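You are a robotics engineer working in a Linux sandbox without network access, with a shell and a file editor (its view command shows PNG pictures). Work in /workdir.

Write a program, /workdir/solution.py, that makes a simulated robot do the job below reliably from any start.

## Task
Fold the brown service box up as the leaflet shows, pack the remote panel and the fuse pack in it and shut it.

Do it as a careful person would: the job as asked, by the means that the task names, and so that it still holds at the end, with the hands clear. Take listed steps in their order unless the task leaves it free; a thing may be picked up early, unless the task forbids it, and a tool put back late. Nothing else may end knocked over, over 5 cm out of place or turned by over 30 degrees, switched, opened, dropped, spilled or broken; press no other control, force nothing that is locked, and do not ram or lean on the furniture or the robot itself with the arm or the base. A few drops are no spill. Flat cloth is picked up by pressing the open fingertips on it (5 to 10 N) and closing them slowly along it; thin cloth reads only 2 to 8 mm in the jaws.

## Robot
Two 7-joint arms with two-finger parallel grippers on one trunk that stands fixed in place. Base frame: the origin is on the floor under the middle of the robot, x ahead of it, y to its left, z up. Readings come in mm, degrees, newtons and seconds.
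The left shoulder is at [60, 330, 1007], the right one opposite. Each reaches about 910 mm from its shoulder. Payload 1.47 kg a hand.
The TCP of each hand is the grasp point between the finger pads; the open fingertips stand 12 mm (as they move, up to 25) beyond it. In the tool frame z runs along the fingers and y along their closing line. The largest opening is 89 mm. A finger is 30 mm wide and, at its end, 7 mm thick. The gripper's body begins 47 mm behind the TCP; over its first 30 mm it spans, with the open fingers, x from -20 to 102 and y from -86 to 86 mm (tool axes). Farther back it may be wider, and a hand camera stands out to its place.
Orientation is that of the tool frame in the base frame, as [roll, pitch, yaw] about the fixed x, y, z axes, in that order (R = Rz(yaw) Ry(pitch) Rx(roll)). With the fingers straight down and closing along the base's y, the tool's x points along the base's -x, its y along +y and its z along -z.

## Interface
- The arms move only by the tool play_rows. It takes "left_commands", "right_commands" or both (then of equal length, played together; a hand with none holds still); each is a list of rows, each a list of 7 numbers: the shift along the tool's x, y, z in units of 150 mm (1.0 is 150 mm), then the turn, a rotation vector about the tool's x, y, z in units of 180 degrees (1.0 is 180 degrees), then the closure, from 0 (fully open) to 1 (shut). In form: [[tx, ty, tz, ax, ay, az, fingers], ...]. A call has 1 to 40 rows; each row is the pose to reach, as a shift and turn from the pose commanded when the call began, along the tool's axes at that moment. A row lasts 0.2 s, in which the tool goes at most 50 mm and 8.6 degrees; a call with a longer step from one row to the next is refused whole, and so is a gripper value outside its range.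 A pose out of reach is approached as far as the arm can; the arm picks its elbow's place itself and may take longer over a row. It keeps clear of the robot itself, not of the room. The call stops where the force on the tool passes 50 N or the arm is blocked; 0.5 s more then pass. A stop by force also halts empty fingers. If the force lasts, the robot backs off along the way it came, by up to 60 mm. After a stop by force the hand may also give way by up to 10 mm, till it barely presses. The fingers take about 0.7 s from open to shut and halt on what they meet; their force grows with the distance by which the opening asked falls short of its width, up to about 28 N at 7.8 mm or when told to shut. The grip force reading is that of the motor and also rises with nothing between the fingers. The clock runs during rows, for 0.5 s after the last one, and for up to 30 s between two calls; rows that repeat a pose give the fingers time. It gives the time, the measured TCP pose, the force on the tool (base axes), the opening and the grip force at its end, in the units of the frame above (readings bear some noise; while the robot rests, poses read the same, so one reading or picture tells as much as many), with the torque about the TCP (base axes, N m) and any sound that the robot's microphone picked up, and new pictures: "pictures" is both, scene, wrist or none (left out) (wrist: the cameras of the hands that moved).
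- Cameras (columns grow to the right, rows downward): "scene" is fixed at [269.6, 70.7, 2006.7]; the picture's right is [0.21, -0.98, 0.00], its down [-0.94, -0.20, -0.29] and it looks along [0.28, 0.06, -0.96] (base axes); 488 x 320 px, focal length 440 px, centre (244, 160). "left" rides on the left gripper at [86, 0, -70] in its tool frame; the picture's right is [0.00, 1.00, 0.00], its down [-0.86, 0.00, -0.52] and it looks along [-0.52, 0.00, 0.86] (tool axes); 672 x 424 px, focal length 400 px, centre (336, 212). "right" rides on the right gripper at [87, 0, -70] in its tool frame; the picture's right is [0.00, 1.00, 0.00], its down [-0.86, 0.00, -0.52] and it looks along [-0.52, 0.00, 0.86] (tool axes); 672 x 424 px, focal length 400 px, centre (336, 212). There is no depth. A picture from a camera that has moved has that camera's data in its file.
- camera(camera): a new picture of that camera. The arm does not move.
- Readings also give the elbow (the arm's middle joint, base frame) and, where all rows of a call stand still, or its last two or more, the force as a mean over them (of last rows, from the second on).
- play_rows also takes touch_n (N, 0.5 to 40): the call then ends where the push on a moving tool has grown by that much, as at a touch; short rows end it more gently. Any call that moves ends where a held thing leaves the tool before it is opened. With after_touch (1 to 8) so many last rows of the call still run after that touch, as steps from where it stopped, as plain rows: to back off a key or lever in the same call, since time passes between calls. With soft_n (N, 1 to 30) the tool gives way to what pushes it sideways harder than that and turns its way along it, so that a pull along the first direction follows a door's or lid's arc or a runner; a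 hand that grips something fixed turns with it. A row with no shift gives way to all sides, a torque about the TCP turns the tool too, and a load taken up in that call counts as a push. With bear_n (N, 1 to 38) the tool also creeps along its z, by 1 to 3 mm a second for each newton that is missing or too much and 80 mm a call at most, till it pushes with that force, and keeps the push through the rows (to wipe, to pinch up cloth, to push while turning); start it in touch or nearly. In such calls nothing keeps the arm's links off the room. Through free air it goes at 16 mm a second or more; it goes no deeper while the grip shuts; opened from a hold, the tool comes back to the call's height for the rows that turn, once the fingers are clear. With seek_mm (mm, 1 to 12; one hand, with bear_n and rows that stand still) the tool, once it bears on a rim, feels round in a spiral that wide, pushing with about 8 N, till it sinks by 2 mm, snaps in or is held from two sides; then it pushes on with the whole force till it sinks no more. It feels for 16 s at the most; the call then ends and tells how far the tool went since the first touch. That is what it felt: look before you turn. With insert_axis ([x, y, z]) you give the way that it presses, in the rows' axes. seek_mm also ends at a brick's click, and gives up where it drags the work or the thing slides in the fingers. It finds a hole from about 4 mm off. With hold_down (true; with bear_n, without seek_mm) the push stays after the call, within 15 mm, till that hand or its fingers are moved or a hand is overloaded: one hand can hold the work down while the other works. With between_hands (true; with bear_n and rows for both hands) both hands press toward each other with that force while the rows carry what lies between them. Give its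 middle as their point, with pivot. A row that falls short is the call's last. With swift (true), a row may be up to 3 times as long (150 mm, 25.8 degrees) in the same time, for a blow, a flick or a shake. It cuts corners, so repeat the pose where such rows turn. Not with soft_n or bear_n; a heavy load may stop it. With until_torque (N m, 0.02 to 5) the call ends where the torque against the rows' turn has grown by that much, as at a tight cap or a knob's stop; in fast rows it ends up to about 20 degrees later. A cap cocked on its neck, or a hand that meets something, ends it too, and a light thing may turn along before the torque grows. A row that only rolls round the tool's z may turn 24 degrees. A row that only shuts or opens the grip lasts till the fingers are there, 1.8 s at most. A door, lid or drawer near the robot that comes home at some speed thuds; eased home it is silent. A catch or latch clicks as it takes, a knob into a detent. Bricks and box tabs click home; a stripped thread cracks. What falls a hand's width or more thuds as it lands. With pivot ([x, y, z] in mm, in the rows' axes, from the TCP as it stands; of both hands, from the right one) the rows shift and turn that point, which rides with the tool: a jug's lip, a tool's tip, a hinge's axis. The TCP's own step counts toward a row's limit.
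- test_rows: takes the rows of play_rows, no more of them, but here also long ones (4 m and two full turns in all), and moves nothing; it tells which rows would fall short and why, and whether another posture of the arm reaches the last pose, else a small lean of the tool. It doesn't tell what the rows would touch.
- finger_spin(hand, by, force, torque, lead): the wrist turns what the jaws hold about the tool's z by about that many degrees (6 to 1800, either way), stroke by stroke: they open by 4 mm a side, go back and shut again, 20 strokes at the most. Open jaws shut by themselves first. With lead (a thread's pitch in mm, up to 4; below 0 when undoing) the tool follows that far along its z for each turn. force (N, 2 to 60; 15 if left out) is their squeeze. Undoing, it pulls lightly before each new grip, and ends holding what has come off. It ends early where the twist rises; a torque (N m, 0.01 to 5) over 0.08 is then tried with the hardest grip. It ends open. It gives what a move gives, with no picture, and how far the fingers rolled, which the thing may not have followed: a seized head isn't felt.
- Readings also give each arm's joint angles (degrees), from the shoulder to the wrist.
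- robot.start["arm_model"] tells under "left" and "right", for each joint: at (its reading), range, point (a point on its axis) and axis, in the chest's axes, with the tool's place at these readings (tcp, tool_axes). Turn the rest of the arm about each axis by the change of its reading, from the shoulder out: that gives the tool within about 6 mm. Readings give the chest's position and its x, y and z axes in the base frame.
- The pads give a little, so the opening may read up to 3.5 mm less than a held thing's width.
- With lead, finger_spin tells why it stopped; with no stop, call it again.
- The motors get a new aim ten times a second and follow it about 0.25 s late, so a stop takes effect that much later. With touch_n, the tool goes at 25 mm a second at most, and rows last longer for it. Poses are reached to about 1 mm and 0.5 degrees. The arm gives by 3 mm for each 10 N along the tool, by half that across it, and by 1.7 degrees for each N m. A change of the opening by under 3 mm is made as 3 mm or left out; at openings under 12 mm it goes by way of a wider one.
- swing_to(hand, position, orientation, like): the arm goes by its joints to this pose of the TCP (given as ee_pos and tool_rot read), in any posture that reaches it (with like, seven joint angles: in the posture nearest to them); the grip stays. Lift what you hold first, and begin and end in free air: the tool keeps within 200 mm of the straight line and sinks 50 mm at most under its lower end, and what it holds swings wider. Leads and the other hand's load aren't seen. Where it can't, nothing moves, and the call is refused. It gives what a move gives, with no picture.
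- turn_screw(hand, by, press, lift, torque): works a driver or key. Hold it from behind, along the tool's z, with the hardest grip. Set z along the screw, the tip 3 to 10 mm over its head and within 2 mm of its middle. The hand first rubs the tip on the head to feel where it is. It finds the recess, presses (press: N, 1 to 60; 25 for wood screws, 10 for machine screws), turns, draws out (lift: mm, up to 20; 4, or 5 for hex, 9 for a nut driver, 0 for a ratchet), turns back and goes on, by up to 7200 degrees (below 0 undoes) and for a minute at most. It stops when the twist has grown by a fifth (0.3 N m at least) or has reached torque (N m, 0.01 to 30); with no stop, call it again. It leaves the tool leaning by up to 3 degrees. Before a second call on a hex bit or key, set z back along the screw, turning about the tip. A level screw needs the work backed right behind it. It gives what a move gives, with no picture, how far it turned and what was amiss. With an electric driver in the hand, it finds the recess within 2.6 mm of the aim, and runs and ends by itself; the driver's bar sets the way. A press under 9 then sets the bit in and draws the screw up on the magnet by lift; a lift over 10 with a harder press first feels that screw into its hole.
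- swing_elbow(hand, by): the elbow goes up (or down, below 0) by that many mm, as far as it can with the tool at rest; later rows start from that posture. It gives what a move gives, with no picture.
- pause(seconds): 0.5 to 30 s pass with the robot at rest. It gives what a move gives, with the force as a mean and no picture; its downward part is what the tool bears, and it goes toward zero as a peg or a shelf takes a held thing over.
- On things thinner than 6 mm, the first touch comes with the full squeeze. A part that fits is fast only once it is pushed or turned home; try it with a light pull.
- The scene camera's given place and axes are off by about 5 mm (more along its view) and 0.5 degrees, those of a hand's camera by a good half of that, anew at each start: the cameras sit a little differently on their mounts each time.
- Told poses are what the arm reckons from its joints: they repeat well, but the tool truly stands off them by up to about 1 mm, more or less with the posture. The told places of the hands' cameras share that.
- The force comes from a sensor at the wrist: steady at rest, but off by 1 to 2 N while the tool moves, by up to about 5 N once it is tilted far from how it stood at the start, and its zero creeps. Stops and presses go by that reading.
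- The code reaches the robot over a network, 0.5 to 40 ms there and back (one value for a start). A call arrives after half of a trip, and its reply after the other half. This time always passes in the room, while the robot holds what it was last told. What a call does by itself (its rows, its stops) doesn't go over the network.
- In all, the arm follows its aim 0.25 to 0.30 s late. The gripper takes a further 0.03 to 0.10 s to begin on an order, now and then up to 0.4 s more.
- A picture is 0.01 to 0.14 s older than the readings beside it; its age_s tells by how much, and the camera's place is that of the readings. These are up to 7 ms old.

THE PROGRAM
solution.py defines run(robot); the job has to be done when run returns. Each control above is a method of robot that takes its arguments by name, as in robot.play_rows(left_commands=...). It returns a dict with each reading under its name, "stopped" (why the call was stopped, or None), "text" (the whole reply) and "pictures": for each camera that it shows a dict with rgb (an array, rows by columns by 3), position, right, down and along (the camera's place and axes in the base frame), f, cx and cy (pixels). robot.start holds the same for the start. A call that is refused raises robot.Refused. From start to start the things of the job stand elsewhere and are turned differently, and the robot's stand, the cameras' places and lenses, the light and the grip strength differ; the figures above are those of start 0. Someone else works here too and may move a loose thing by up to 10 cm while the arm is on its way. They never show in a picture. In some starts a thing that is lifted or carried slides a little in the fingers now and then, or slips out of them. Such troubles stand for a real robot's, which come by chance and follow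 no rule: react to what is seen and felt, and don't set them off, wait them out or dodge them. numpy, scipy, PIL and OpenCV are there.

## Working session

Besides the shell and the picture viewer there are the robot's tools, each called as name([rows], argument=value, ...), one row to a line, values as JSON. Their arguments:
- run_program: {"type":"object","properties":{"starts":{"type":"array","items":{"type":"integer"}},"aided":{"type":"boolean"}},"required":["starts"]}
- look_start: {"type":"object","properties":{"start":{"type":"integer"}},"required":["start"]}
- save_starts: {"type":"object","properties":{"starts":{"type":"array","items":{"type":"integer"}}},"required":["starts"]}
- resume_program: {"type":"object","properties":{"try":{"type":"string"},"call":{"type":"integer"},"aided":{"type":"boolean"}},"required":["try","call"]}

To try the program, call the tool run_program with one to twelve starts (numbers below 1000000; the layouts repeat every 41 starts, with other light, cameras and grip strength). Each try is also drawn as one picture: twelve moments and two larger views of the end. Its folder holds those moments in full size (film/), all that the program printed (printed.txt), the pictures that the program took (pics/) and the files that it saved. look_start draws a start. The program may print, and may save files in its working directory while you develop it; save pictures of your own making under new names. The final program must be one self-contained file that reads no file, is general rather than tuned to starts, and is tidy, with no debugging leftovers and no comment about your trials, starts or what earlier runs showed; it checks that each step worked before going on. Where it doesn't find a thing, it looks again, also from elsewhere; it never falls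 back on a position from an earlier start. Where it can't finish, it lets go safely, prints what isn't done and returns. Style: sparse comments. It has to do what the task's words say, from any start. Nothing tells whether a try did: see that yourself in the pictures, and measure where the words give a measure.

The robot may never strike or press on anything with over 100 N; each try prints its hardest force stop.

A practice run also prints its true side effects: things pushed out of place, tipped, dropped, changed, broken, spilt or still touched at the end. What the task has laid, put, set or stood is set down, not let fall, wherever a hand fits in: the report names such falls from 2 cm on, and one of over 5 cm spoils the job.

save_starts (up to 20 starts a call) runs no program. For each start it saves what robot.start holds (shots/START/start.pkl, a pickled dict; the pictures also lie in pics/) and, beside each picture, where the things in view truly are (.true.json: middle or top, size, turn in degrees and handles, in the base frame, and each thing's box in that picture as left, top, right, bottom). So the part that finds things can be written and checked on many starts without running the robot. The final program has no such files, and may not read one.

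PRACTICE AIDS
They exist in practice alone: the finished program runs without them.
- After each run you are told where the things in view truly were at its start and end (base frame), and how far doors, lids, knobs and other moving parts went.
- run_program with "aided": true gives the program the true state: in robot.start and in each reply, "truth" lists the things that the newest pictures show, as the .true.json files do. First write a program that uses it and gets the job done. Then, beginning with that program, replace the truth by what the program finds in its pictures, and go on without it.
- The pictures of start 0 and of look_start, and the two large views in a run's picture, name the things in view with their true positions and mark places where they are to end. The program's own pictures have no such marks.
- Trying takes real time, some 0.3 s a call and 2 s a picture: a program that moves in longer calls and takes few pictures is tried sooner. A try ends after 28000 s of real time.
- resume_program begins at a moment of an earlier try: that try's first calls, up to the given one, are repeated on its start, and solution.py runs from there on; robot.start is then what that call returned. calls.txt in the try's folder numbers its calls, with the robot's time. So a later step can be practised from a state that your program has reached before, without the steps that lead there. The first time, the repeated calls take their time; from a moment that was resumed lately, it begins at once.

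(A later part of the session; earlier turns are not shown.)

```bash
cd /workdir && cat src/core.py src/model.py
```

```text
"""Fold the service box as its leaflet shows, pack the remote panel and the fuse pack, shut it."""
import re
from collections import namedtuple
from contextlib import suppress
from functools import partial
from heapq import heappop, heappush
from itertools import count, product

import cv2
import numpy as np
from scipy.spatial.transform import Rotation

TABLE = 740.0
UP = np.array([0.0, 0.0, 1.0])
DOWN = -UP
HANDS = ("left", "right")
JAW = 89.0
CAMERA_AT = np.array([86.0, 0.0, -70.0])
CAMERA_TILT = 31.0
WRIST = (76.0, 246.0)
ARM = 638.0
TRUNK = 235.0

Pose = namedtuple("Pose", "p R gap")


class Failed(Exception):
    """A step did not work and could not be put right."""


def unit(v):
    v = np.asarray(v, float)
    return v / np.linalg.norm(v)


def sin(degrees):
    return np.sin(np.radians(degrees))


def cos(degrees):
    return np.cos(np.radians(degrees))


def tan(degrees):
    return np.tan(np.radians(degrees))


def wrap(degrees, period=360.0):
    return (degrees + period / 2) % period - period / 2


def heading(v):
    return float(np.degrees(np.arctan2(v[1], v[0])))


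def level(degrees):
    return np.array([cos(degrees), sin(degrees), 0.0])


def turn(rotvec):
    return Rotation.from_rotvec(rotvec).as_matrix()


def rotvec(R):
    return Rotation.from_matrix(R).as_rotvec()


def axes(z, x):
    """Tool axes with the fingers along z and the camera as nearly as possible towards x."""
    z = unit(z)
    x = unit(np.asarray(x, float) - z * np.dot(x, z))
    return np.column_stack([x, np.cross(z, x), z])


def tip_length(gap):
    return float(np.interp(gap, [0, 22, 44, 67, 89], [25.0, 25.0, 23.5, 19.5, 12.4]))


def lean_and_spin(R):
    axis = np.cross(DOWN, R[:, 2])
    size = np.linalg.norm(axis)
    lean = axis * np.arctan2(size, -R[2, 2]) / max(size, 1e-9)
    return lean, heading(turn(-lean) @ R[:, 0])


def between(a, b, t):
    """A pose on the way from a to b; the camera never swings through the robot's side, where the wrist ends."""
    (lean_a, spin_a), (lean_b, spin_b) = lean_and_spin(a.R), lean_and_spin(b.R)
    R = turn(lean_a + t * (lean_b - lean_a)) @ axes(DOWN, level(spin_a + t * (spin_b - spin_a)))
    return Pose(a.p + t * (b.p - a.p), R, a.gap + t * (b.gap - a.gap))


def lifted(pose, height):
    return pose._replace(p=pose.p + UP * height)


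def looking(place, target, spin):
    """The tool pose whose camera looks from a place at a target, with the top of its picture at a heading."""
    up, _, along = axes(np.subtract(target, place), level(spin)).T
    R = axes(sin(CAMERA_TILT) * up + cos(CAMERA_TILT) * along, up)
    return Pose(place - R @ CAMERA_AT, R, JAW)


class Frame:
    """A place on the table. With side -1 the y axis is mirrored."""

    def __init__(self, origin, yaw, side=1):
        self.origin = np.array([origin[0], origin[1], TABLE])
        self.yaw, self.side = yaw, side
        self.M = np.column_stack([level(yaw), side * level(yaw + 90), UP])

    def point(self, q):
        return self.origin + np.asarray(q, float) @ self.M.T

    def vector(self, v):
        return np.asarray(v, float) @ self.M.T

    def local(self, p):
        return (np.asarray(p, float) - self.origin) @ self.M

    def moved(self, shift, angle=0.0, about=(0, 0, 0)):
        """This frame, turned about one of its own points and then shifted in base axes."""
        turned = Frame((0, 0), self.yaw + angle, self.side)
        return Frame(self.point(about) + shift - turned.vector(about), turned.yaw, self.side)

    def tip(self, q, z=DOWN, x=(1, 0, 0), gap=0.0):
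        """The tool pose that puts the middle between the fingertips at q."""
        R = axes(self.vector(z), self.vector(x))
        return Pose(self.point(q) - R[:, 2] * tip_length(gap), R, gap)


class Chain:
    """An arm's joints, used to choose a posture with the elbow up and the wrist in mid range."""

    REST = np.radians([25, 5, 0, 110, 0, 70, 0])
    PULL = np.array([0.2, 0.3, 1.0, 0.2, 0.5, 0.2, 0.3])

    def __init__(self, model, chest):
        self.at = np.radians(model["at"])
        self.range = np.radians(model["range"])
        self.points = np.array(model["point"]) + chest
        self.axes = [unit(a) for a in model["axis"]]
        self.tcp = np.array(model["tcp"]) + chest
        self.tool = np.array(model["tool_axes"]).T
        self.shoulder = self.points[0]

    def forward(self, q):
        R, shift, joint_axes, joint_points = np.eye(3), np.zeros(3), [], []
        for axis, point, angle in zip(self.axes, self.points, q - self.at):
            joint_axes.append(R @ axis)
            joint_points.append(R @ point + shift)
            step = turn(axis * angle)
            shift = shift + R @ (point - step @ point)
            R = R @ step
        return R @ self.tcp + shift, R @ self.tool, np.array(joint_axes), np.array(joint_points)

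    def posture(self, pose):
        q = self.REST.copy()
        for i in range(80):
            p, R, joint_axes, joint_points = self.forward(q)
            error = np.r_[(pose.p - p) / 300, rotvec(pose.R @ R.T)]
            J = np.vstack([np.cross(joint_axes, p - joint_points).T / 300, joint_axes.T])
            inverse = J.T @ np.linalg.inv(J @ J.T + 1e-3 * np.eye(6))
            step = inverse @ error
            if i < 65:
                step += 0.5 * (np.eye(7) - inverse @ J) @ (self.PULL * (self.REST - q))
            step *= min(1.0, 0.3 / (np.abs(step).max() + 1e-9))
            q = np.clip(q + step, self.range[:, 0] + 0.05, self.range[:, 1] - 0.05)
        return np.degrees(q)


class Arms:
    """Moves the hands through poses in the base frame and keeps track of what was commanded."""

    def __init__(self, robot):
        self.robot = robot
        self.reply = robot.start
        self.clicks = 0
        chest = np.array(robot.start["chest position"])
        self.chain = {h: Chain(robot.start["arm_model"][h], chest) for h in HANDS}
        self.aim = {h: self.measured(h) for h in HANDS}

    def measured(self, hand):
        R = Rotation.from_euler("xyz", self.reply[hand + "_tool_rot"], degrees=True).as_matrix()
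        return Pose(np.array(self.reply[hand + "_ee_pos"]), R, self.width(hand))

    def width(self, hand):
        return float(np.clip(self.reply[hand + "_grip_width"], 0, JAW))

    def force(self, hand):
        return np.array(self.reply[hand + "_force"])

    def settle(self, hand):
        self.aim[hand] = self.measured(hand)._replace(gap=self.aim[hand].gap)

    def shifted(self, hand, by, gap=None):
        pose = self.aim[hand]
        return Pose(pose.p + by, pose.R, pose.gap if gap is None else gap)

    def steps(self, ways, speed):
        """Cuts the ways into rows; the hands reach their n-th poses together."""
        last = {h: self.aim[h] for h in ways}
        rows = {h: [] for h in ways}
        for i in range(max(map(len, ways.values()))):
            goal = {h: way[min(i, len(way) - 1)] for h, way in ways.items()}
            parts = 1
            for h in ways:
                (lean_a, spin_a), (lean_b, spin_b) = lean_and_spin(last[h].R), lean_and_spin(goal[h].R)
                angle = np.degrees(np.linalg.norm(lean_b - lean_a)) + abs(spin_b - spin_a)
                parts = max(parts, np.linalg.norm(goal[h].p - last[h].p) / speed, angle / 8,
                            abs(goal[h].gap - last[h].gap) / 24)
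            parts = int(np.ceil(parts - 1e-6))
            for h in ways:
                rows[h] += [between(last[h], goal[h], k / parts) for k in range(1, parts + 1)]
            last = goal
        return rows

    def play(self, rows, **options):
        commands = {}
        for h, poses in rows.items():
            p, R, _ = self.aim[h]
            commands[h + "_commands"] = [[*map(float, R.T @ (q.p - p) / 150), *map(float, rotvec(R.T @ q.R) / np.pi),
                                          float(np.clip(1 - q.gap / JAW, 0, 1))] for q in poses]
        self.reply = self.robot.play_rows(**commands, **options)
        self.clicks += self.reply["text"].count("click")
        for h, poses in rows.items():
            self.aim[h] = poses[-1]
            off = np.linalg.norm(self.measured(h).p - self.aim[h].p)
            twist = np.degrees(np.linalg.norm(rotvec(self.measured(h).R.T @ self.aim[h].R)))
            free = np.linalg.norm(self.force(h)) < 4 or f"{h} hand out of reach" in self.reply["text"]
            if self.reply["stopped"] or free and (off > 2 or twist > 2):
                self.settle(h)
        return self.reply["stopped"]

    def move(self, ways, speed=40.0, loaded=False, **options):
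        """Tells of a stop by touch or by a lost load. Card that springs from the jaws is no reason to stop."""
        rows = self.steps(ways, speed)
        first, total = 0, max(map(len, rows.values()))
        while first < total:
            stop = self.play({h: poses[first:first + 40] for h, poses in rows.items()}, **options)
            if not stop:
                first += 40
            elif "touch_n" in options or loaded and "left the tool" in stop:
                return stop
            elif "left the tool" in stop:
                row = re.search(r"stopped in row (\d+)", self.reply["text"])
                first = min(first + (int(row[1]) if row else 40), total) - 1
            else:
                raise Failed(stop)
        for h, way in ways.items():
            missed = np.linalg.norm(self.measured(h).p - way[-1].p) > 12 and way[-1].p[2] < TABLE + 120
            if missed and f"{h} hand out of reach" in self.reply["text"]:
                raise Failed(f"the {h} hand does not reach its work")
        return None

    def go(self, hand, *way, **options):
        return self.move({hand: way}, **options)

    def reaches(self, hand, pose):
        x, y, z = (pose.p - self.chain[hand].shoulder) @ pose.R
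        return pose.p[0] > TRUNK and np.hypot(np.hypot(x, y) - WRIST[0], z - WRIST[1]) < ARM

    def outward(self, hand, point):
        return level(heading(point - self.chain[hand].shoulder))

    def swing(self, hand, pose):
        orientation = Rotation.from_matrix(pose.R).as_euler("xyz", degrees=True)
        self.reply = self.robot.swing_to(hand=hand, position=pose.p.tolist(), orientation=orientation.tolist(),
                                         like=self.chain[hand].posture(pose).tolist())
        self.settle(hand)

    def straighten(self, hand):
        """In free air, brings an arm whose joints have wandered back to its easy posture."""
        if np.abs(self.chain[hand].posture(self.aim[hand]) - self.reply[hand + "_joint angles"]).max() > 40:
            with suppress(self.robot.Refused):
                self.swing(hand, self.aim[hand])

    def press(self, hand, newtons):
        """Bears down and keeps that push. The arm yields outwards under load, so it is aimed a little inwards."""
        pose = self.aim[hand]
        way = unit(DOWN - 0.25 * self.outward(hand, pose.p))
        self.go(hand, *[pose] * 5, bear_n=newtons, hold_down=True, insert_axis=(pose.R.T @ way).tolist())
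        self.aim[hand] = self.shifted(hand, self.measured(hand).p - pose.p + way * 0.5 * newtons)

    def withdraw(self):
        """Draws each hand that is near the table back along its fingers, then up."""
        for hand in HANDS:
            if self.aim[hand].p[2] < TABLE + 200:
                back = self.aim[hand].R[:, 2] * -50
                self.go(hand, self.shifted(hand, back), self.shifted(hand, back + UP * 110), speed=15)

    def give_up(self):
        """Sets down what is held and takes the hands clear."""
        for hand in HANDS:
            with suppress(Failed, self.robot.Refused):
                if self.width(hand) > max(self.aim[hand].gap + 2, 35):
                    self.go(hand, self.shifted(hand, DOWN * (self.aim[hand].p[2] - TABLE - 25)), touch_n=4)
                self.go(hand, *[self.shifted(hand, UP, min(self.width(hand) + 12, JAW))] * 4)
        with suppress(Failed, self.robot.Refused):
            self.withdraw()

    def picture(self, camera):
        return self.robot.camera(camera=camera)["pictures"][camera]
CARD = 2.8
BALANCE = np.array([0.0, 61.0, 0.0])
GYRATION = 135.0
TRAY = ("front wall", "far side", "near side", "far front ear", "near front ear")

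Panel = namedtuple("Panel", "parent hinge outward outline")


def lay_out_blank():
    """The flat blank about the middle of its base: x away from the robot, y towards the lid."""

    def panel(parent, hinge, outward, outline):
        return Panel(parent, np.r_[hinge, CARD / 2], np.r_[outward, 0.0], np.array(outline, float))

    def both(*half):
        return [*half, *[(-x, y) for x, y in reversed(half)]]

    panels = {
        "base": panel(None, (0, 0), (1, 0), both((81.5, -81.5), (81.5, 81.5))),
        "front wall": panel("base", (0, -81.5), (0, -1), both((83, -81.5), (83, -130.6))),
        "wall top": panel("front wall", (0, -130.6), (0, -1), both((79, -130.6), (79, -137.5))),
        "inner wall": panel("wall top", (0, -137.5), (0, -1), both(
            (79, -137.5), (76, -183.5), (61, -183.5), (61, -186.5), (29, -186.5), (29, -183.5))),
        "back wall": panel("base", (0, 81.5), (0, 1), both((82, 81.5), (82, 130.5))),
        "lid": panel("back wall", (0, 130.5), (0, 1), both((77.5, 130.5), (77.5, 283.4))),
        "flap": panel("lid", (0, 283.4), (0, 1), both((72, 283.4), (60, 323.5))),
    }
    for name, s in (("far", 1), ("near", -1)):
        flip = np.array([s, 1])
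        panels[name + " side"] = panel("base", (81.5 * s, 0), (s, 0), flip * [
            (81.5, -78.3), (131, -78.3), (131, 78.3), (81.5, 78.3)])
        panels[name + " front ear"] = panel(name + " side", (81.5 * s, -78.3), (0, -1), flip * [
            (84.5, -78.3), (84.5, -137.5), (120, -137.5), (129, -117), (129, -78.3)])
        panels[name + " back ear"] = panel(name + " side", (81.5 * s, 78.3), (0, 1), flip * [
            (84.5, 78.3), (84.5, 133.5), (119.5, 133.5), (129, 113), (129, 78.3)])
        panels[name + " wing"] = panel("lid", (77 * s, 220), (s, 0), flip * [
            (77, 137), (86, 139), (95, 145), (103, 154), (111, 166), (118, 180), (118, 260), (77, 276)])
    return panels


PANELS = lay_out_blank()


class Box:
    """Where the box stands and how far each crease is folded, in degrees."""

    def __init__(self, frame, angles=None):
        self.frame = frame
        self.angles = {**dict.fromkeys(PANELS, 0.0), **(angles or {})}

    def folded(self, angles):
        return Box(self.frame, {**self.angles, **angles})

    def placings(self):
        """For each panel the turn and shift that take it from the flat blank to its place in the box's frame."""
        placings = {None: (np.eye(3), np.zeros(3))}
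        for name, panel in PANELS.items():
            R, shift = placings[panel.parent]
            step = turn(np.cross(DOWN, panel.outward) * np.radians(self.angles[name]))
            placings[name] = R @ step, shift + R @ (panel.hinge - step @ panel.hinge)
        return placings

    def outside(self, name, x, y):
        """Where a point of the blank's underside now is, and the direction in which a push there folds its panel."""
        R, shift = self.placings()[name]
        return R @ (x, y, 0) + shift, R[:, 2]

    def rim(self):
        """Points along the edges of all panels, in the base frame."""
        placings, points = self.placings(), []
        for name, panel in PANELS.items():
            R, shift = placings[name]
            corners = np.pad(panel.outline, ((0, 0), (0, 1))) @ R.T + shift
            points += list(np.linspace(corners, np.roll(corners, 1, axis=0), 8))
        return self.frame.point(np.vstack(points))
```

```bash
cd /workdir && sed -n 1,430p src/job.py
```

```text
# Where the middle of the base may lie: between two depths behind the table's edge, and if possible beyond an x.
Zone = namedtuple("Zone", "shallowest deepest nearest")
ROCKING, OVERHANGING = Zone(42, 50, 385), Zone(40, 100, 452)
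ANYWHERE, ON_TABLE = Zone(40, 126, 452), Zone(105, 165, 485)

Shove = namedtuple("Shove", "spot push fingers frames")


class Bench:
    """What is known of the table, the box and the items, and the looks that keep it current."""

    def __init__(self, robot):
        self.arms = Arms(robot)
        self.mounts = {hand: np.zeros(6) for hand in HANDS}
        self.edge = None
        self.box = None
        self.items = {}
        self.zone = ROCKING

    @property
    def lid_hand(self):
        return "left" if self.box.frame.side > 0 else "right"

    @property
    def front_hand(self):
        return "right" if self.box.frame.side > 0 else "left"

    def own_end(self, hand):
        return 1 if hand == self.lid_hand else -1

    def workplace(self, frame):
        """The nearest place along the table's edge where both hands reach all of the box, clear of the shoulders."""
        edge, (depth, along, _) = self.edge.origin[0], self.edge.local(frame.origin)
        depth = np.clip(depth, self.zone.nearest - edge, 525 - edge)
        depth = np.clip(depth, self.zone.shallowest, self.zone.deepest)
        limits = [np.interp(edge, (390, 430, 490), ys) for ys in ((40, -60, -110), (70, 20, -60))]
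        along = np.clip(along * frame.side, *limits) * frame.side
        return Frame(self.edge.point((depth, along, 0)), self.edge.yaw, frame.side)

    def at_workplace(self, frame, slack=1.0):
        goal = self.workplace(frame)
        errors = *goal.local(frame.origin)[:2], wrap(frame.yaw - goal.yaw)
        return bool((np.abs(errors) < slack * np.array([11, 28, 5])).all())

    def views(self, poses):
        self.arms.move({hand: [pose, pose] for hand, pose in poses.items()})
        for hand in poses:
            self.arms.straighten(hand)
        hands = {hand: self.arms.measured(hand) for hand in HANDS}
        return [View(hand, self.arms.picture(hand), hands, self.mounts[hand]) for hand in poses]

    def overhead(self, x, y, height=520.0, spin=0.0):
        return looking(np.array([x, y, TABLE + height]), (x, y, TABLE), spin)

    def rest(self, *hands):
        self.arms.move({hand: [self.overhead(520, 520 if hand == "left" else -520, 460)] for hand in hands})

    def survey(self):
        self.arms.move({hand: [self.arms.shifted(hand, UP * 60)] for hand in HANDS})
        for hand, y in zip(HANDS, (330, -230)):
            self.arms.swing(hand, self.overhead(520, y))
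        views = []
        for x in (520, 450, 620):
            views += self.views({"left": self.overhead(x, 330), "right": self.overhead(x, -230)})
            self.edge = find_edge(views)
            self.box = search_box(views, Box(Frame(views[0].place(), 0)), range(0, 360, 5))
            if self.edge and shows_card(views, self.box):
                break
        else:
            raise Failed("the box was not found" if self.edge else "the table's edge was not found")
        frame = self.box.frame
        if abs(wrap(frame.yaw - self.edge.yaw)) > 90:
            self.box = Box(Frame(frame.origin, wrap(frame.yaw + 180), -1))

    def locate(self, views, creases=()):
        """Updates the box from new views, searching the table if it has been moved. Tells whether it was found."""
        box, share = fit_box(views, self.box, creases)
        if share < 0.75:
            moved = search_box(views, self.box, self.box.frame.yaw + np.arange(-45, 46, 5))
            moved = search_box(views, moved, moved.frame.yaw + np.arange(-6, 7, 3))
            box, share = max((box, share), fit_box(views, moved, creases), key=lambda fit: fit[1])
        if share > 0.55:
            self.box = box
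        return share > 0.55

    def look_down(self):
        for shift, height in ((0, 520), (120, 580), (-120, 580)):
            x, y, _ = self.box.frame.point(BALANCE)
            views = self.views({"left": self.overhead(max(x + 10, 460), y + shift, height)})
            if self.locate(views):
                self.edge = find_edge(views) or self.edge
                return views
        raise Failed("the box was not found")

    def look(self, *unsure):
        """Looks at the box from both ends. The angles of the creases named are searched for afresh."""
        frame, poses = self.box.frame, {}
        end = 230 if self.box.angles["flap"] else 300
        shut = self.box.angles["lid"] > 60
        aside = 150 * np.sign(510 - frame.origin[0]) if shut else max(470 - frame.origin[0], 0)
        locked = [name for name in TRAY if self.box.angles["inner wall"] > 90 and name not in unsure]
        self.box = self.box.folded(dict.fromkeys(locked, 88.5))
        for shift in (0, 50, -50):
            for hand, y, aim in ((self.front_hand, -170, -10), (self.lid_hand, end, 40 if shut else 130)):
                spin = heading(frame.vector((0, aim - y, 0)))
                poses[hand] = looking(frame.point((aside + shift, y, 380)), frame.point((0, aim, 0)), spin)
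            views = self.views(poses)
            creases = [name for name, angle in self.box.angles.items()
                       if (angle or name in unsure) and name not in ("wall top", "inner wall", *locked)]
            if unsure:
                self.locate(views)
            for name in unsure * 2:
                self.box = search_angle(views, self.box, name)
            if self.locate(views, creases):
                return views
        raise Failed("the box was not found in the shape expected")

    def calibrate(self, hand):
        """Sees the flat blank with the wrist at three turns, which tells how the camera sits on its mount."""
        side = 1 if hand == "left" else -1
        for _ in range(3):
            x, y, _ = self.box.frame.point(BALANCE)
            place = np.array([np.clip(x + 30, 420, 520), y + 70 * side, TABLE + 400])
            views = [self.views({hand: looking(place, (x, y, TABLE), spin * side)})[0] for spin in (60, -10, -90)]
            self.locate(views[-1:])
            box, share = fit_box(views, self.box, calibrate=True)
            if share > 0.8:
                self.box = box
                return self.rest(hand)
            self.mounts[hand][:] = 0
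        raise Failed(f"the {hand} camera's pictures do not agree")


class Shifter:
    """Pushes the flat blank by its edges until it overhangs the table, so that fingers can get under it."""

    EDGES = (((77, -166, 0), (-1, 0.06, 0)), ((129, -98, 0), (-1, 0, 0)), ((131, -20, 0), (-1, 0, 0)),
             ((118, 225, 0), (-1, 0, 0)), ((66, 304, 0), (-0.96, -0.29, 0)))

    def __init__(self, bench):
        self.bench, self.arms = bench, bench.arms
        self.barred = []
        self.doubts = 0

    def errors(self, frame):
        goal = self.bench.workplace(frame)
        depth, along, _ = goal.local(frame.point(BALANCE)) - BALANCE
        return depth, along, wrap(goal.yaw - frame.yaw)

    def options(self, frame):
        goal, shares = self.bench.workplace(frame), np.linspace(0, 1, 5)
        depth, along, twist = self.errors(frame)

        def straight(shift, angle):
            return [frame.moved(t * shift, min(2 * t, 1) * angle, BALANCE) for t in shares]

        def across(shift, angle, fingers):
            edge = -np.sign(shift @ frame.M[:, 0])
            return Shove((edge * 130, 57, 0), (-edge, -0.02, 0), fingers, straight(shift, angle))

        def lengthwise(shift, angle):
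            end = -np.sign(shift @ frame.M[:, 1])
            return Shove((0, 323.5 if end > 0 else -186.5, 0), (0, -end, 0), 2, straight(shift, angle))

        if abs(twist) < min(8, abs(depth) / 4):
            yield across(goal.vector((-depth if depth < 70 else 30 - depth, 0, 0)), twist, 2)
        if 3 < depth < 60:
            yield across(frame.vector((-depth, 0, 0)), np.clip(twist, -depth / 20, depth / 20), 1)
        if abs(twist) < min(8, abs(along) / 12):
            yield lengthwise(goal.vector((0, -along, 0)), twist)
        for s in (1, -1):
            yield from (across(frame.vector((35 * s, 0, 0)), 0, fingers) for fingers in (1, 2))
            yield from (lengthwise(frame.vector((0, length * s, 0)), 0) for length in (60, 130, 220))
            for spot, push in np.array(self.EDGES) * (s, 1, 1):
                lever = np.cross(spot - BALANCE, push)[2]
                centre = BALANCE + np.cross(UP, push) * GYRATION ** 2 / lever
                sense = np.sign(lever) * frame.side
                for angle in {10, 24, float(np.clip(twist * sense, 4, 32))}:
                    yield Shove(spot, push, 1, [frame.moved(0, t * angle * sense, centre) for t in shares])

    @staticmethod
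    def hand(shove):
        x, y, _ = shove.frames[0].point(shove.spot)
        return "right" if y < 0 and x > 500 else "left"

    def pose(self, shove, frame, back=0):
        """The pushing faces stand upright, or they would ride up on the card."""
        spot, push, first = np.array(shove.spot), unit(shove.push), shove.frames[0]
        outward = first.M.T @ self.arms.outward(self.hand(shove), first.point(spot))
        if shove.fingers == 2:
            gap, lean, camera = 76, 3, push if push @ outward > 0.5 else -push
            middle = spot - 14.7 * push + 0.6 * UP
        else:
            gap, lean, camera = JAW, -5, max(np.cross(push, UP), np.cross(push, DOWN), key=outward.dot)
            middle = spot + 44.3 * push + 4.4 * UP
        return frame.tip(middle - push * back, DOWN - push * tan(lean), camera, gap)

    def is_safe(self, shove, room):
        first, last = self.pose(shove, shove.frames[0], 9), self.pose(shove, shove.frames[-1])
        parts = np.vstack([block((-12, 9), (-68, 0, 68), (0,)), (62, 0, 0)])
        corners = np.pad(np.vstack([panel.outline for panel in PANELS.values()]), ((0, 0), (0, 1)))
        gaps = [room(frame.point(corners)).min() for frame in shove.frames]
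        depths = [self.bench.edge.local(frame.point(BALANCE))[0] for frame in shove.frames]
        return (all(self.arms.reaches(self.hand(shove), pose) for pose in (first, last))
                and all(np.linalg.norm(shove.frames[0].point(shove.spot) - spot) > 25 for spot in self.barred)
                and all(room(pose.p + parts @ pose.R.T).min() > 12 for pose in (first, last))
                and min(gaps) > min(gaps[0] - 3, 12) and depths[-1] > min(depths[0], (60, 40)[shove.fingers - 1]))

    def plan(self, room):
        """The first push of a short way to the goal, found by a best-first search."""
        order, seen = count(), set()
        queue = [(0, next(order), 0, ())]
        while queue and len(seen) < 400:
            _, _, cost, shoves = heappop(queue)
            frame = shoves[-1].frames[-1] if shoves else self.bench.box.frame
            cell = (*np.round(frame.origin / 12), round(frame.yaw / 3), self.bench.at_workplace(frame, 0.7))
            if cell in seen or shoves and not self.is_safe(shoves[-1], room):
                continue
            if cell[-1]:
                return shoves[0]
            seen.add(cell)
            for shove in self.options(frame):
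                total = cost + (1.4, 1.0)[shove.fingers - 1]
                left = np.sqrt(np.abs(self.errors(shove.frames[-1])) / (20, 100, 15)).sum()
                heappush(queue, (total + left, next(order), total, (*shoves, shove)))
        raise Failed("there is no way to push the flat box to the table's edge")

    def shove(self, shove):
        first, way = self.pose(shove, shove.frames[0], 9), [self.pose(shove, frame) for frame in shove.frames]
        hand = self.hand(shove)
        if hand == "right":
            self.bench.rest("left")
        aloft = level(heading(self.arms.chain[hand].shoulder + (400, 0, 0) - first.p)) * 50 + UP * 220
        self.arms.go(hand, first._replace(p=first.p + aloft), lifted(first, 32))
        touched = self.arms.go(hand, lifted(first, 5), lifted(first, 2), first, lifted(first, -2), touch_n=4)
        height = (self.arms.measured(hand).p - first.p)[2]
        # An early touch may be on the card. If a new look shows the box where it was, it is taken for the table.
        self.doubts = self.doubts + 1 if height > 1.8 + 1.5 * self.doubts else 0
        if self.doubts > 2:
            raise Failed("something is under the fingers")
        if not self.doubts:
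            rubbing = height - 1 if touched else -1.5
            self.arms.go(hand, *[lifted(pose, rubbing) for pose in (first, *way)], speed=12)
            self.bench.box = Box(shove.frames[-1])
        back = -shove.frames[-1].vector(shove.push) * 5
        self.arms.go(hand, *[self.arms.shifted(hand, back + by) for by in (UP * 3, UP * 30, aloft)])
        if hand == "right":
            self.bench.rest(hand)

    def to_edge(self):
        for _ in range(24):
            views = self.bench.look_down()
            if self.bench.at_workplace(self.bench.box.frame):
                return self.bench.rest("left")
            room = clearance(views, self.bench.edge, self.bench.box, ignore=24, assume_unseen=True)
            shove = self.plan(room)
            try:
                self.shove(shove)
            except Failed:
                self.barred.append(shove.frames[0].point(shove.spot))
                self.doubts = 0
                self.arms.withdraw()
                self.bench.rest(*HANDS)
        raise Failed("the flat box could not be brought to the table's edge")


class Folder:
    """Folds the creases. Card springs back by about half, so each is bent well past its right angle."""

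    FINGERTIP = np.vstack([block((-14, 14), (-7, 7), (-0.5,)), block((-7, 7), (-14, 14), (-9.5,))])

    def __init__(self, bench):
        self.bench, self.arms = bench, bench.arms
        self.wing_bend = {"far wing": 167, "near wing": 165}

    def slant(self, hand, lean, tilt=0, camera=1):
        """Tool axes in the box's frame: the hand leans to its own end and tilts away from the robot.
        Its camera is above it (1), below it (-1) or on its far side (0)."""
        end = self.bench.own_end(hand)
        return axes((-tan(tilt), -end * tan(lean), -1), (1 - abs(camera), -end * camera, 0))

    def finger(self, hand, point, push=DOWN, lean=40, **slant):
        """The pose in which the shut fingertips touch a surface at a point, pushing along its normal."""
        R, push = self.slant(hand, lean, **slant), np.asarray(push, float)
        corners = self.FINGERTIP @ R.T
        weights = np.exp(corners @ push / 2)
        touch = weights @ corners / weights.sum()
        touch += push * ((corners - touch) @ push).max()
        return self.bench.box.frame.tip(point - touch, R[:, 2], R[:, 0])

    def pad(self, hand, x, y, z):
        """The pose with the tip of the outer pad at a point, slanted so as to lift a lengthwise edge."""
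        R, gap = self.slant(hand, 45, 28 * np.sign(x)), 50
        middle = np.array([x, y, z + 8]) - R[:, 1] * np.sign(R[0, 1] * x) * gap / 2
        return self.bench.box.frame.tip(middle, R[:, 2], R[:, 0], gap)

    def astride(self, y, z, lean, gap=0):
        """The pose with the jaws along the box in which the tip of the pad nearer to the lid stands at y, z."""
        middle = np.array([0, y - gap / 2 * cos(lean), z - gap / 2 * sin(lean)])
        return self.bench.box.frame.tip(middle, (0, sin(lean), -cos(lean)), (1, 0, 0), gap)

    def hold_at(self, hand, pose, newtons):
        self.arms.go(hand, lifted(pose, 100), lifted(pose, 20), lifted(pose, 8), pose)
        self.arms.press(hand, newtons)

    def hold(self, hand, x, y, newtons=16, **slant):
        self.hold_at(hand, self.finger(hand, (x, y, CARD + 1), **slant), newtons)

    def let_go(self, *hands):
        self.arms.move({h: [self.arms.shifted(h, UP * z) for z in (8, 20, 90)] for h in hands})

    def on_side(self, hand, frame, s=0, y=5, **slant):
        """The pose with upright jaws astride a side that stands, above any item that may lie in the box."""
        angles, R = self.bench.box.angles, self.slant(hand, 15, **slant)
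        s = s or (-1 if angles["near side"] > 40 else 1)
        x = 81.5 + 33 * cos(angles["far side" if s > 0 else "near side"])
        return frame.tip((s * x, y, 33 if angles["flap"] else 20), R[:, 2], R[:, 0])

    def take(self, hand, grip):
        ajar = grip._replace(gap=44)
        self.arms.go(hand, lifted(ajar, 120), lifted(ajar, 40))
        self.arms.go(hand, ajar, *[grip] * 4, speed=15)

    def release(self, hand, grip):
        ajar = grip._replace(gap=36)
        self.arms.go(hand, grip, *[ajar] * 4, lifted(ajar, 120), speed=20)

    def drag(self, goal):
        hand, box = self.bench.front_hand, self.bench.box
        self.take(hand, self.on_side(hand, box.frame))
        self.arms.go(hand, self.on_side(hand, goal), speed=15)
        self.release(hand, self.on_side(hand, goal))
        self.bench.box = Box(goal, box.angles)
        self.bench.look()

    def prop(self, x, y):
        """The lid hand tips the box up by a side, so that a finger of the other gets under its front end."""
        hand, holder, frame = self.bench.front_hand, self.bench.lid_hand, self.bench.box.frame
        taken = self.on_side(holder, frame, camera=-1)
        self.take(holder, taken)
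        shift = 33 * cos(self.bench.box.angles["near side"]), 0, (self.arms.measured(holder).p - taken.p)[2]
        grip = taken._replace(p=taken.p + frame.vector(shift))
        pivot, R = frame.point((0, 323, 0)), turn(np.cross(UP, frame.M[:, 1]) * 38 / (323 - y))
        under = [self.finger(hand, (x, y + dy, z), UP, 55) for dy, z in ((-28, 110), (-28, 40), (-20, 26), (10, 26))]
        self.arms.move({holder: [grip, Pose(pivot + R @ (grip.p - pivot), R @ grip.R, 0)], hand: under[:3]}, speed=25)
        self.arms.go(hand, under[3], speed=10)
        return taken, grip

    def square_up(self):
        bench = self.bench
        for _ in range(4):
            if bench.at_workplace(bench.box.frame, 1.3 if bench.zone in (ROCKING, OVERHANGING) else 1.7):
                return
            if bench.box.angles["far side"] > 40:
                self.drag(bench.workplace(bench.box.frame))
            else:
                bench.rest("right")
                Shifter(bench).to_edge()
        raise Failed("the box does not stay in its place")

    def fold(self, zone, action, wanted):
        """Repeats an action until the cameras show each crease between its two angles."""
        self.bench.zone = zone
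        for _ in range(4):
            self.square_up()
            try:
                action()
                trouble = None
            except Failed as failure:
                trouble = str(failure)
                self.arms.withdraw()
            self.bench.box = self.bench.box.folded({name: np.mean(span) for name, span in wanted.items()})
            self.bench.look(*wanted)
            angles = self.bench.box.angles
            wrong = [f"the {name} stands at {angles[name]:.0f} degrees"
                     for name, (low, high) in wanted.items() if not low <= angles[name] <= high]
            if not wrong and not trouble:
                return
        raise Failed(trouble or ", ".join(wrong))

    def turn_in(self, hand, name, y, angle):
        """Bends a side or a wing inwards. If it still lies flat, the pad has to be under its edge already."""
        x, edge = PANELS[name].hinge[0], np.abs(PANELS[name].outline[:, 0]).max()
        s, width, start = np.sign(x), edge - abs(x), self.bench.box.angles[name]
        above = self.pad(hand, x + s * 12, y + 45 * self.bench.own_end(hand), 100)
        if start > 22:
            self.arms.go(hand, above, *[self.pad(hand, x + s * (width * cos(start) + 14), y, z) for z in (60, 8)],
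                         speed=30)
        arc = [self.pad(hand, x + s * (width - 9) * cos(a), y, 1.4 + (width - 9) * sin(a))
               for a in np.linspace(max(14, start - 20), angle, 13)]
        self.arms.go(hand, *arc, arc[-1], speed=15)
        self.arms.go(hand, *arc[::-1][:6], above, speed=15)

    def far_side(self):
        """Pressing the overhang down rocks the far edge up."""
        hand, holder = self.bench.front_hand, self.bench.lid_hand
        if self.bench.box.angles["far side"] <= 22:
            depth = self.bench.edge.local(self.bench.box.frame.point((0, 40, 0)))[0]
            drop = 33 * (110 - depth) / (131 + depth) - 2
            rock = [self.finger(holder, (-110, 40, z), lean=3) for z in (70, 10, 3, 0, -drop / 2, -drop)]
            self.arms.move({holder: rock, hand: [self.pad(hand, 148, -38, z) for z in (70, 20, 6)]})
            self.arms.go(hand, self.pad(hand, 121, -38, 6), speed=10)
            self.arms.go(holder, *rock[::-1])
        self.hold(holder, 20, 35, 18)
        self.turn_in(hand, "far side", -38, 134)
        self.let_go(holder)

    def near_side(self):
        hand, holder = self.bench.front_hand, self.bench.lid_hand
        self.hold(holder, -12, 35, 18)
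        if self.bench.box.angles["near side"] <= 22:
            self.arms.go(hand, *[self.pad(hand, *point) for point in (
                (-60, -85, 100), (-120, -38, 45), (-148, -38, 10), (-148, -38, -17), (-127, -38, -17))], speed=30)
        self.turn_in(hand, "near side", -38, 134)
        self.let_go(holder)

    def ears(self, end):
        """The inner finger sweeps the ear round, then the jaws nip it against the side, which so stays up."""
        hand, holder = (self.bench.lid_hand, self.bench.front_hand)[::end]
        frame, R = self.bench.box.frame, self.slant(hand, 10)
        self.hold(holder, 0, -112 * end, 10)
        sweep = [(128, 116, 100, 60), (128, 116, 14, 60), (96, 116, 26, 60), (66, 110, 30, 60), (54, 80, 32, 60),
                 (56, 52, 32, 50), (62, 50, 32, 26), *[(66, 50, 32, 19)] * (9 if end > 0 else 2)]
        leave = [(54, 60, 32, 56), (54, 84, 36, 60), (54, 90, 100, 60)]
        for s in (1, -1):
            for way, speed in ((sweep[:2], 35), (sweep[2:], 10), (leave, 15)):
                self.arms.go(hand, *[frame.tip((s * (x + gap / 2), end * y, z), R[:, 2], R[:, 0], gap)
                                     for x, y, z, gap in way], speed=speed)
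        self.let_go(holder)
```

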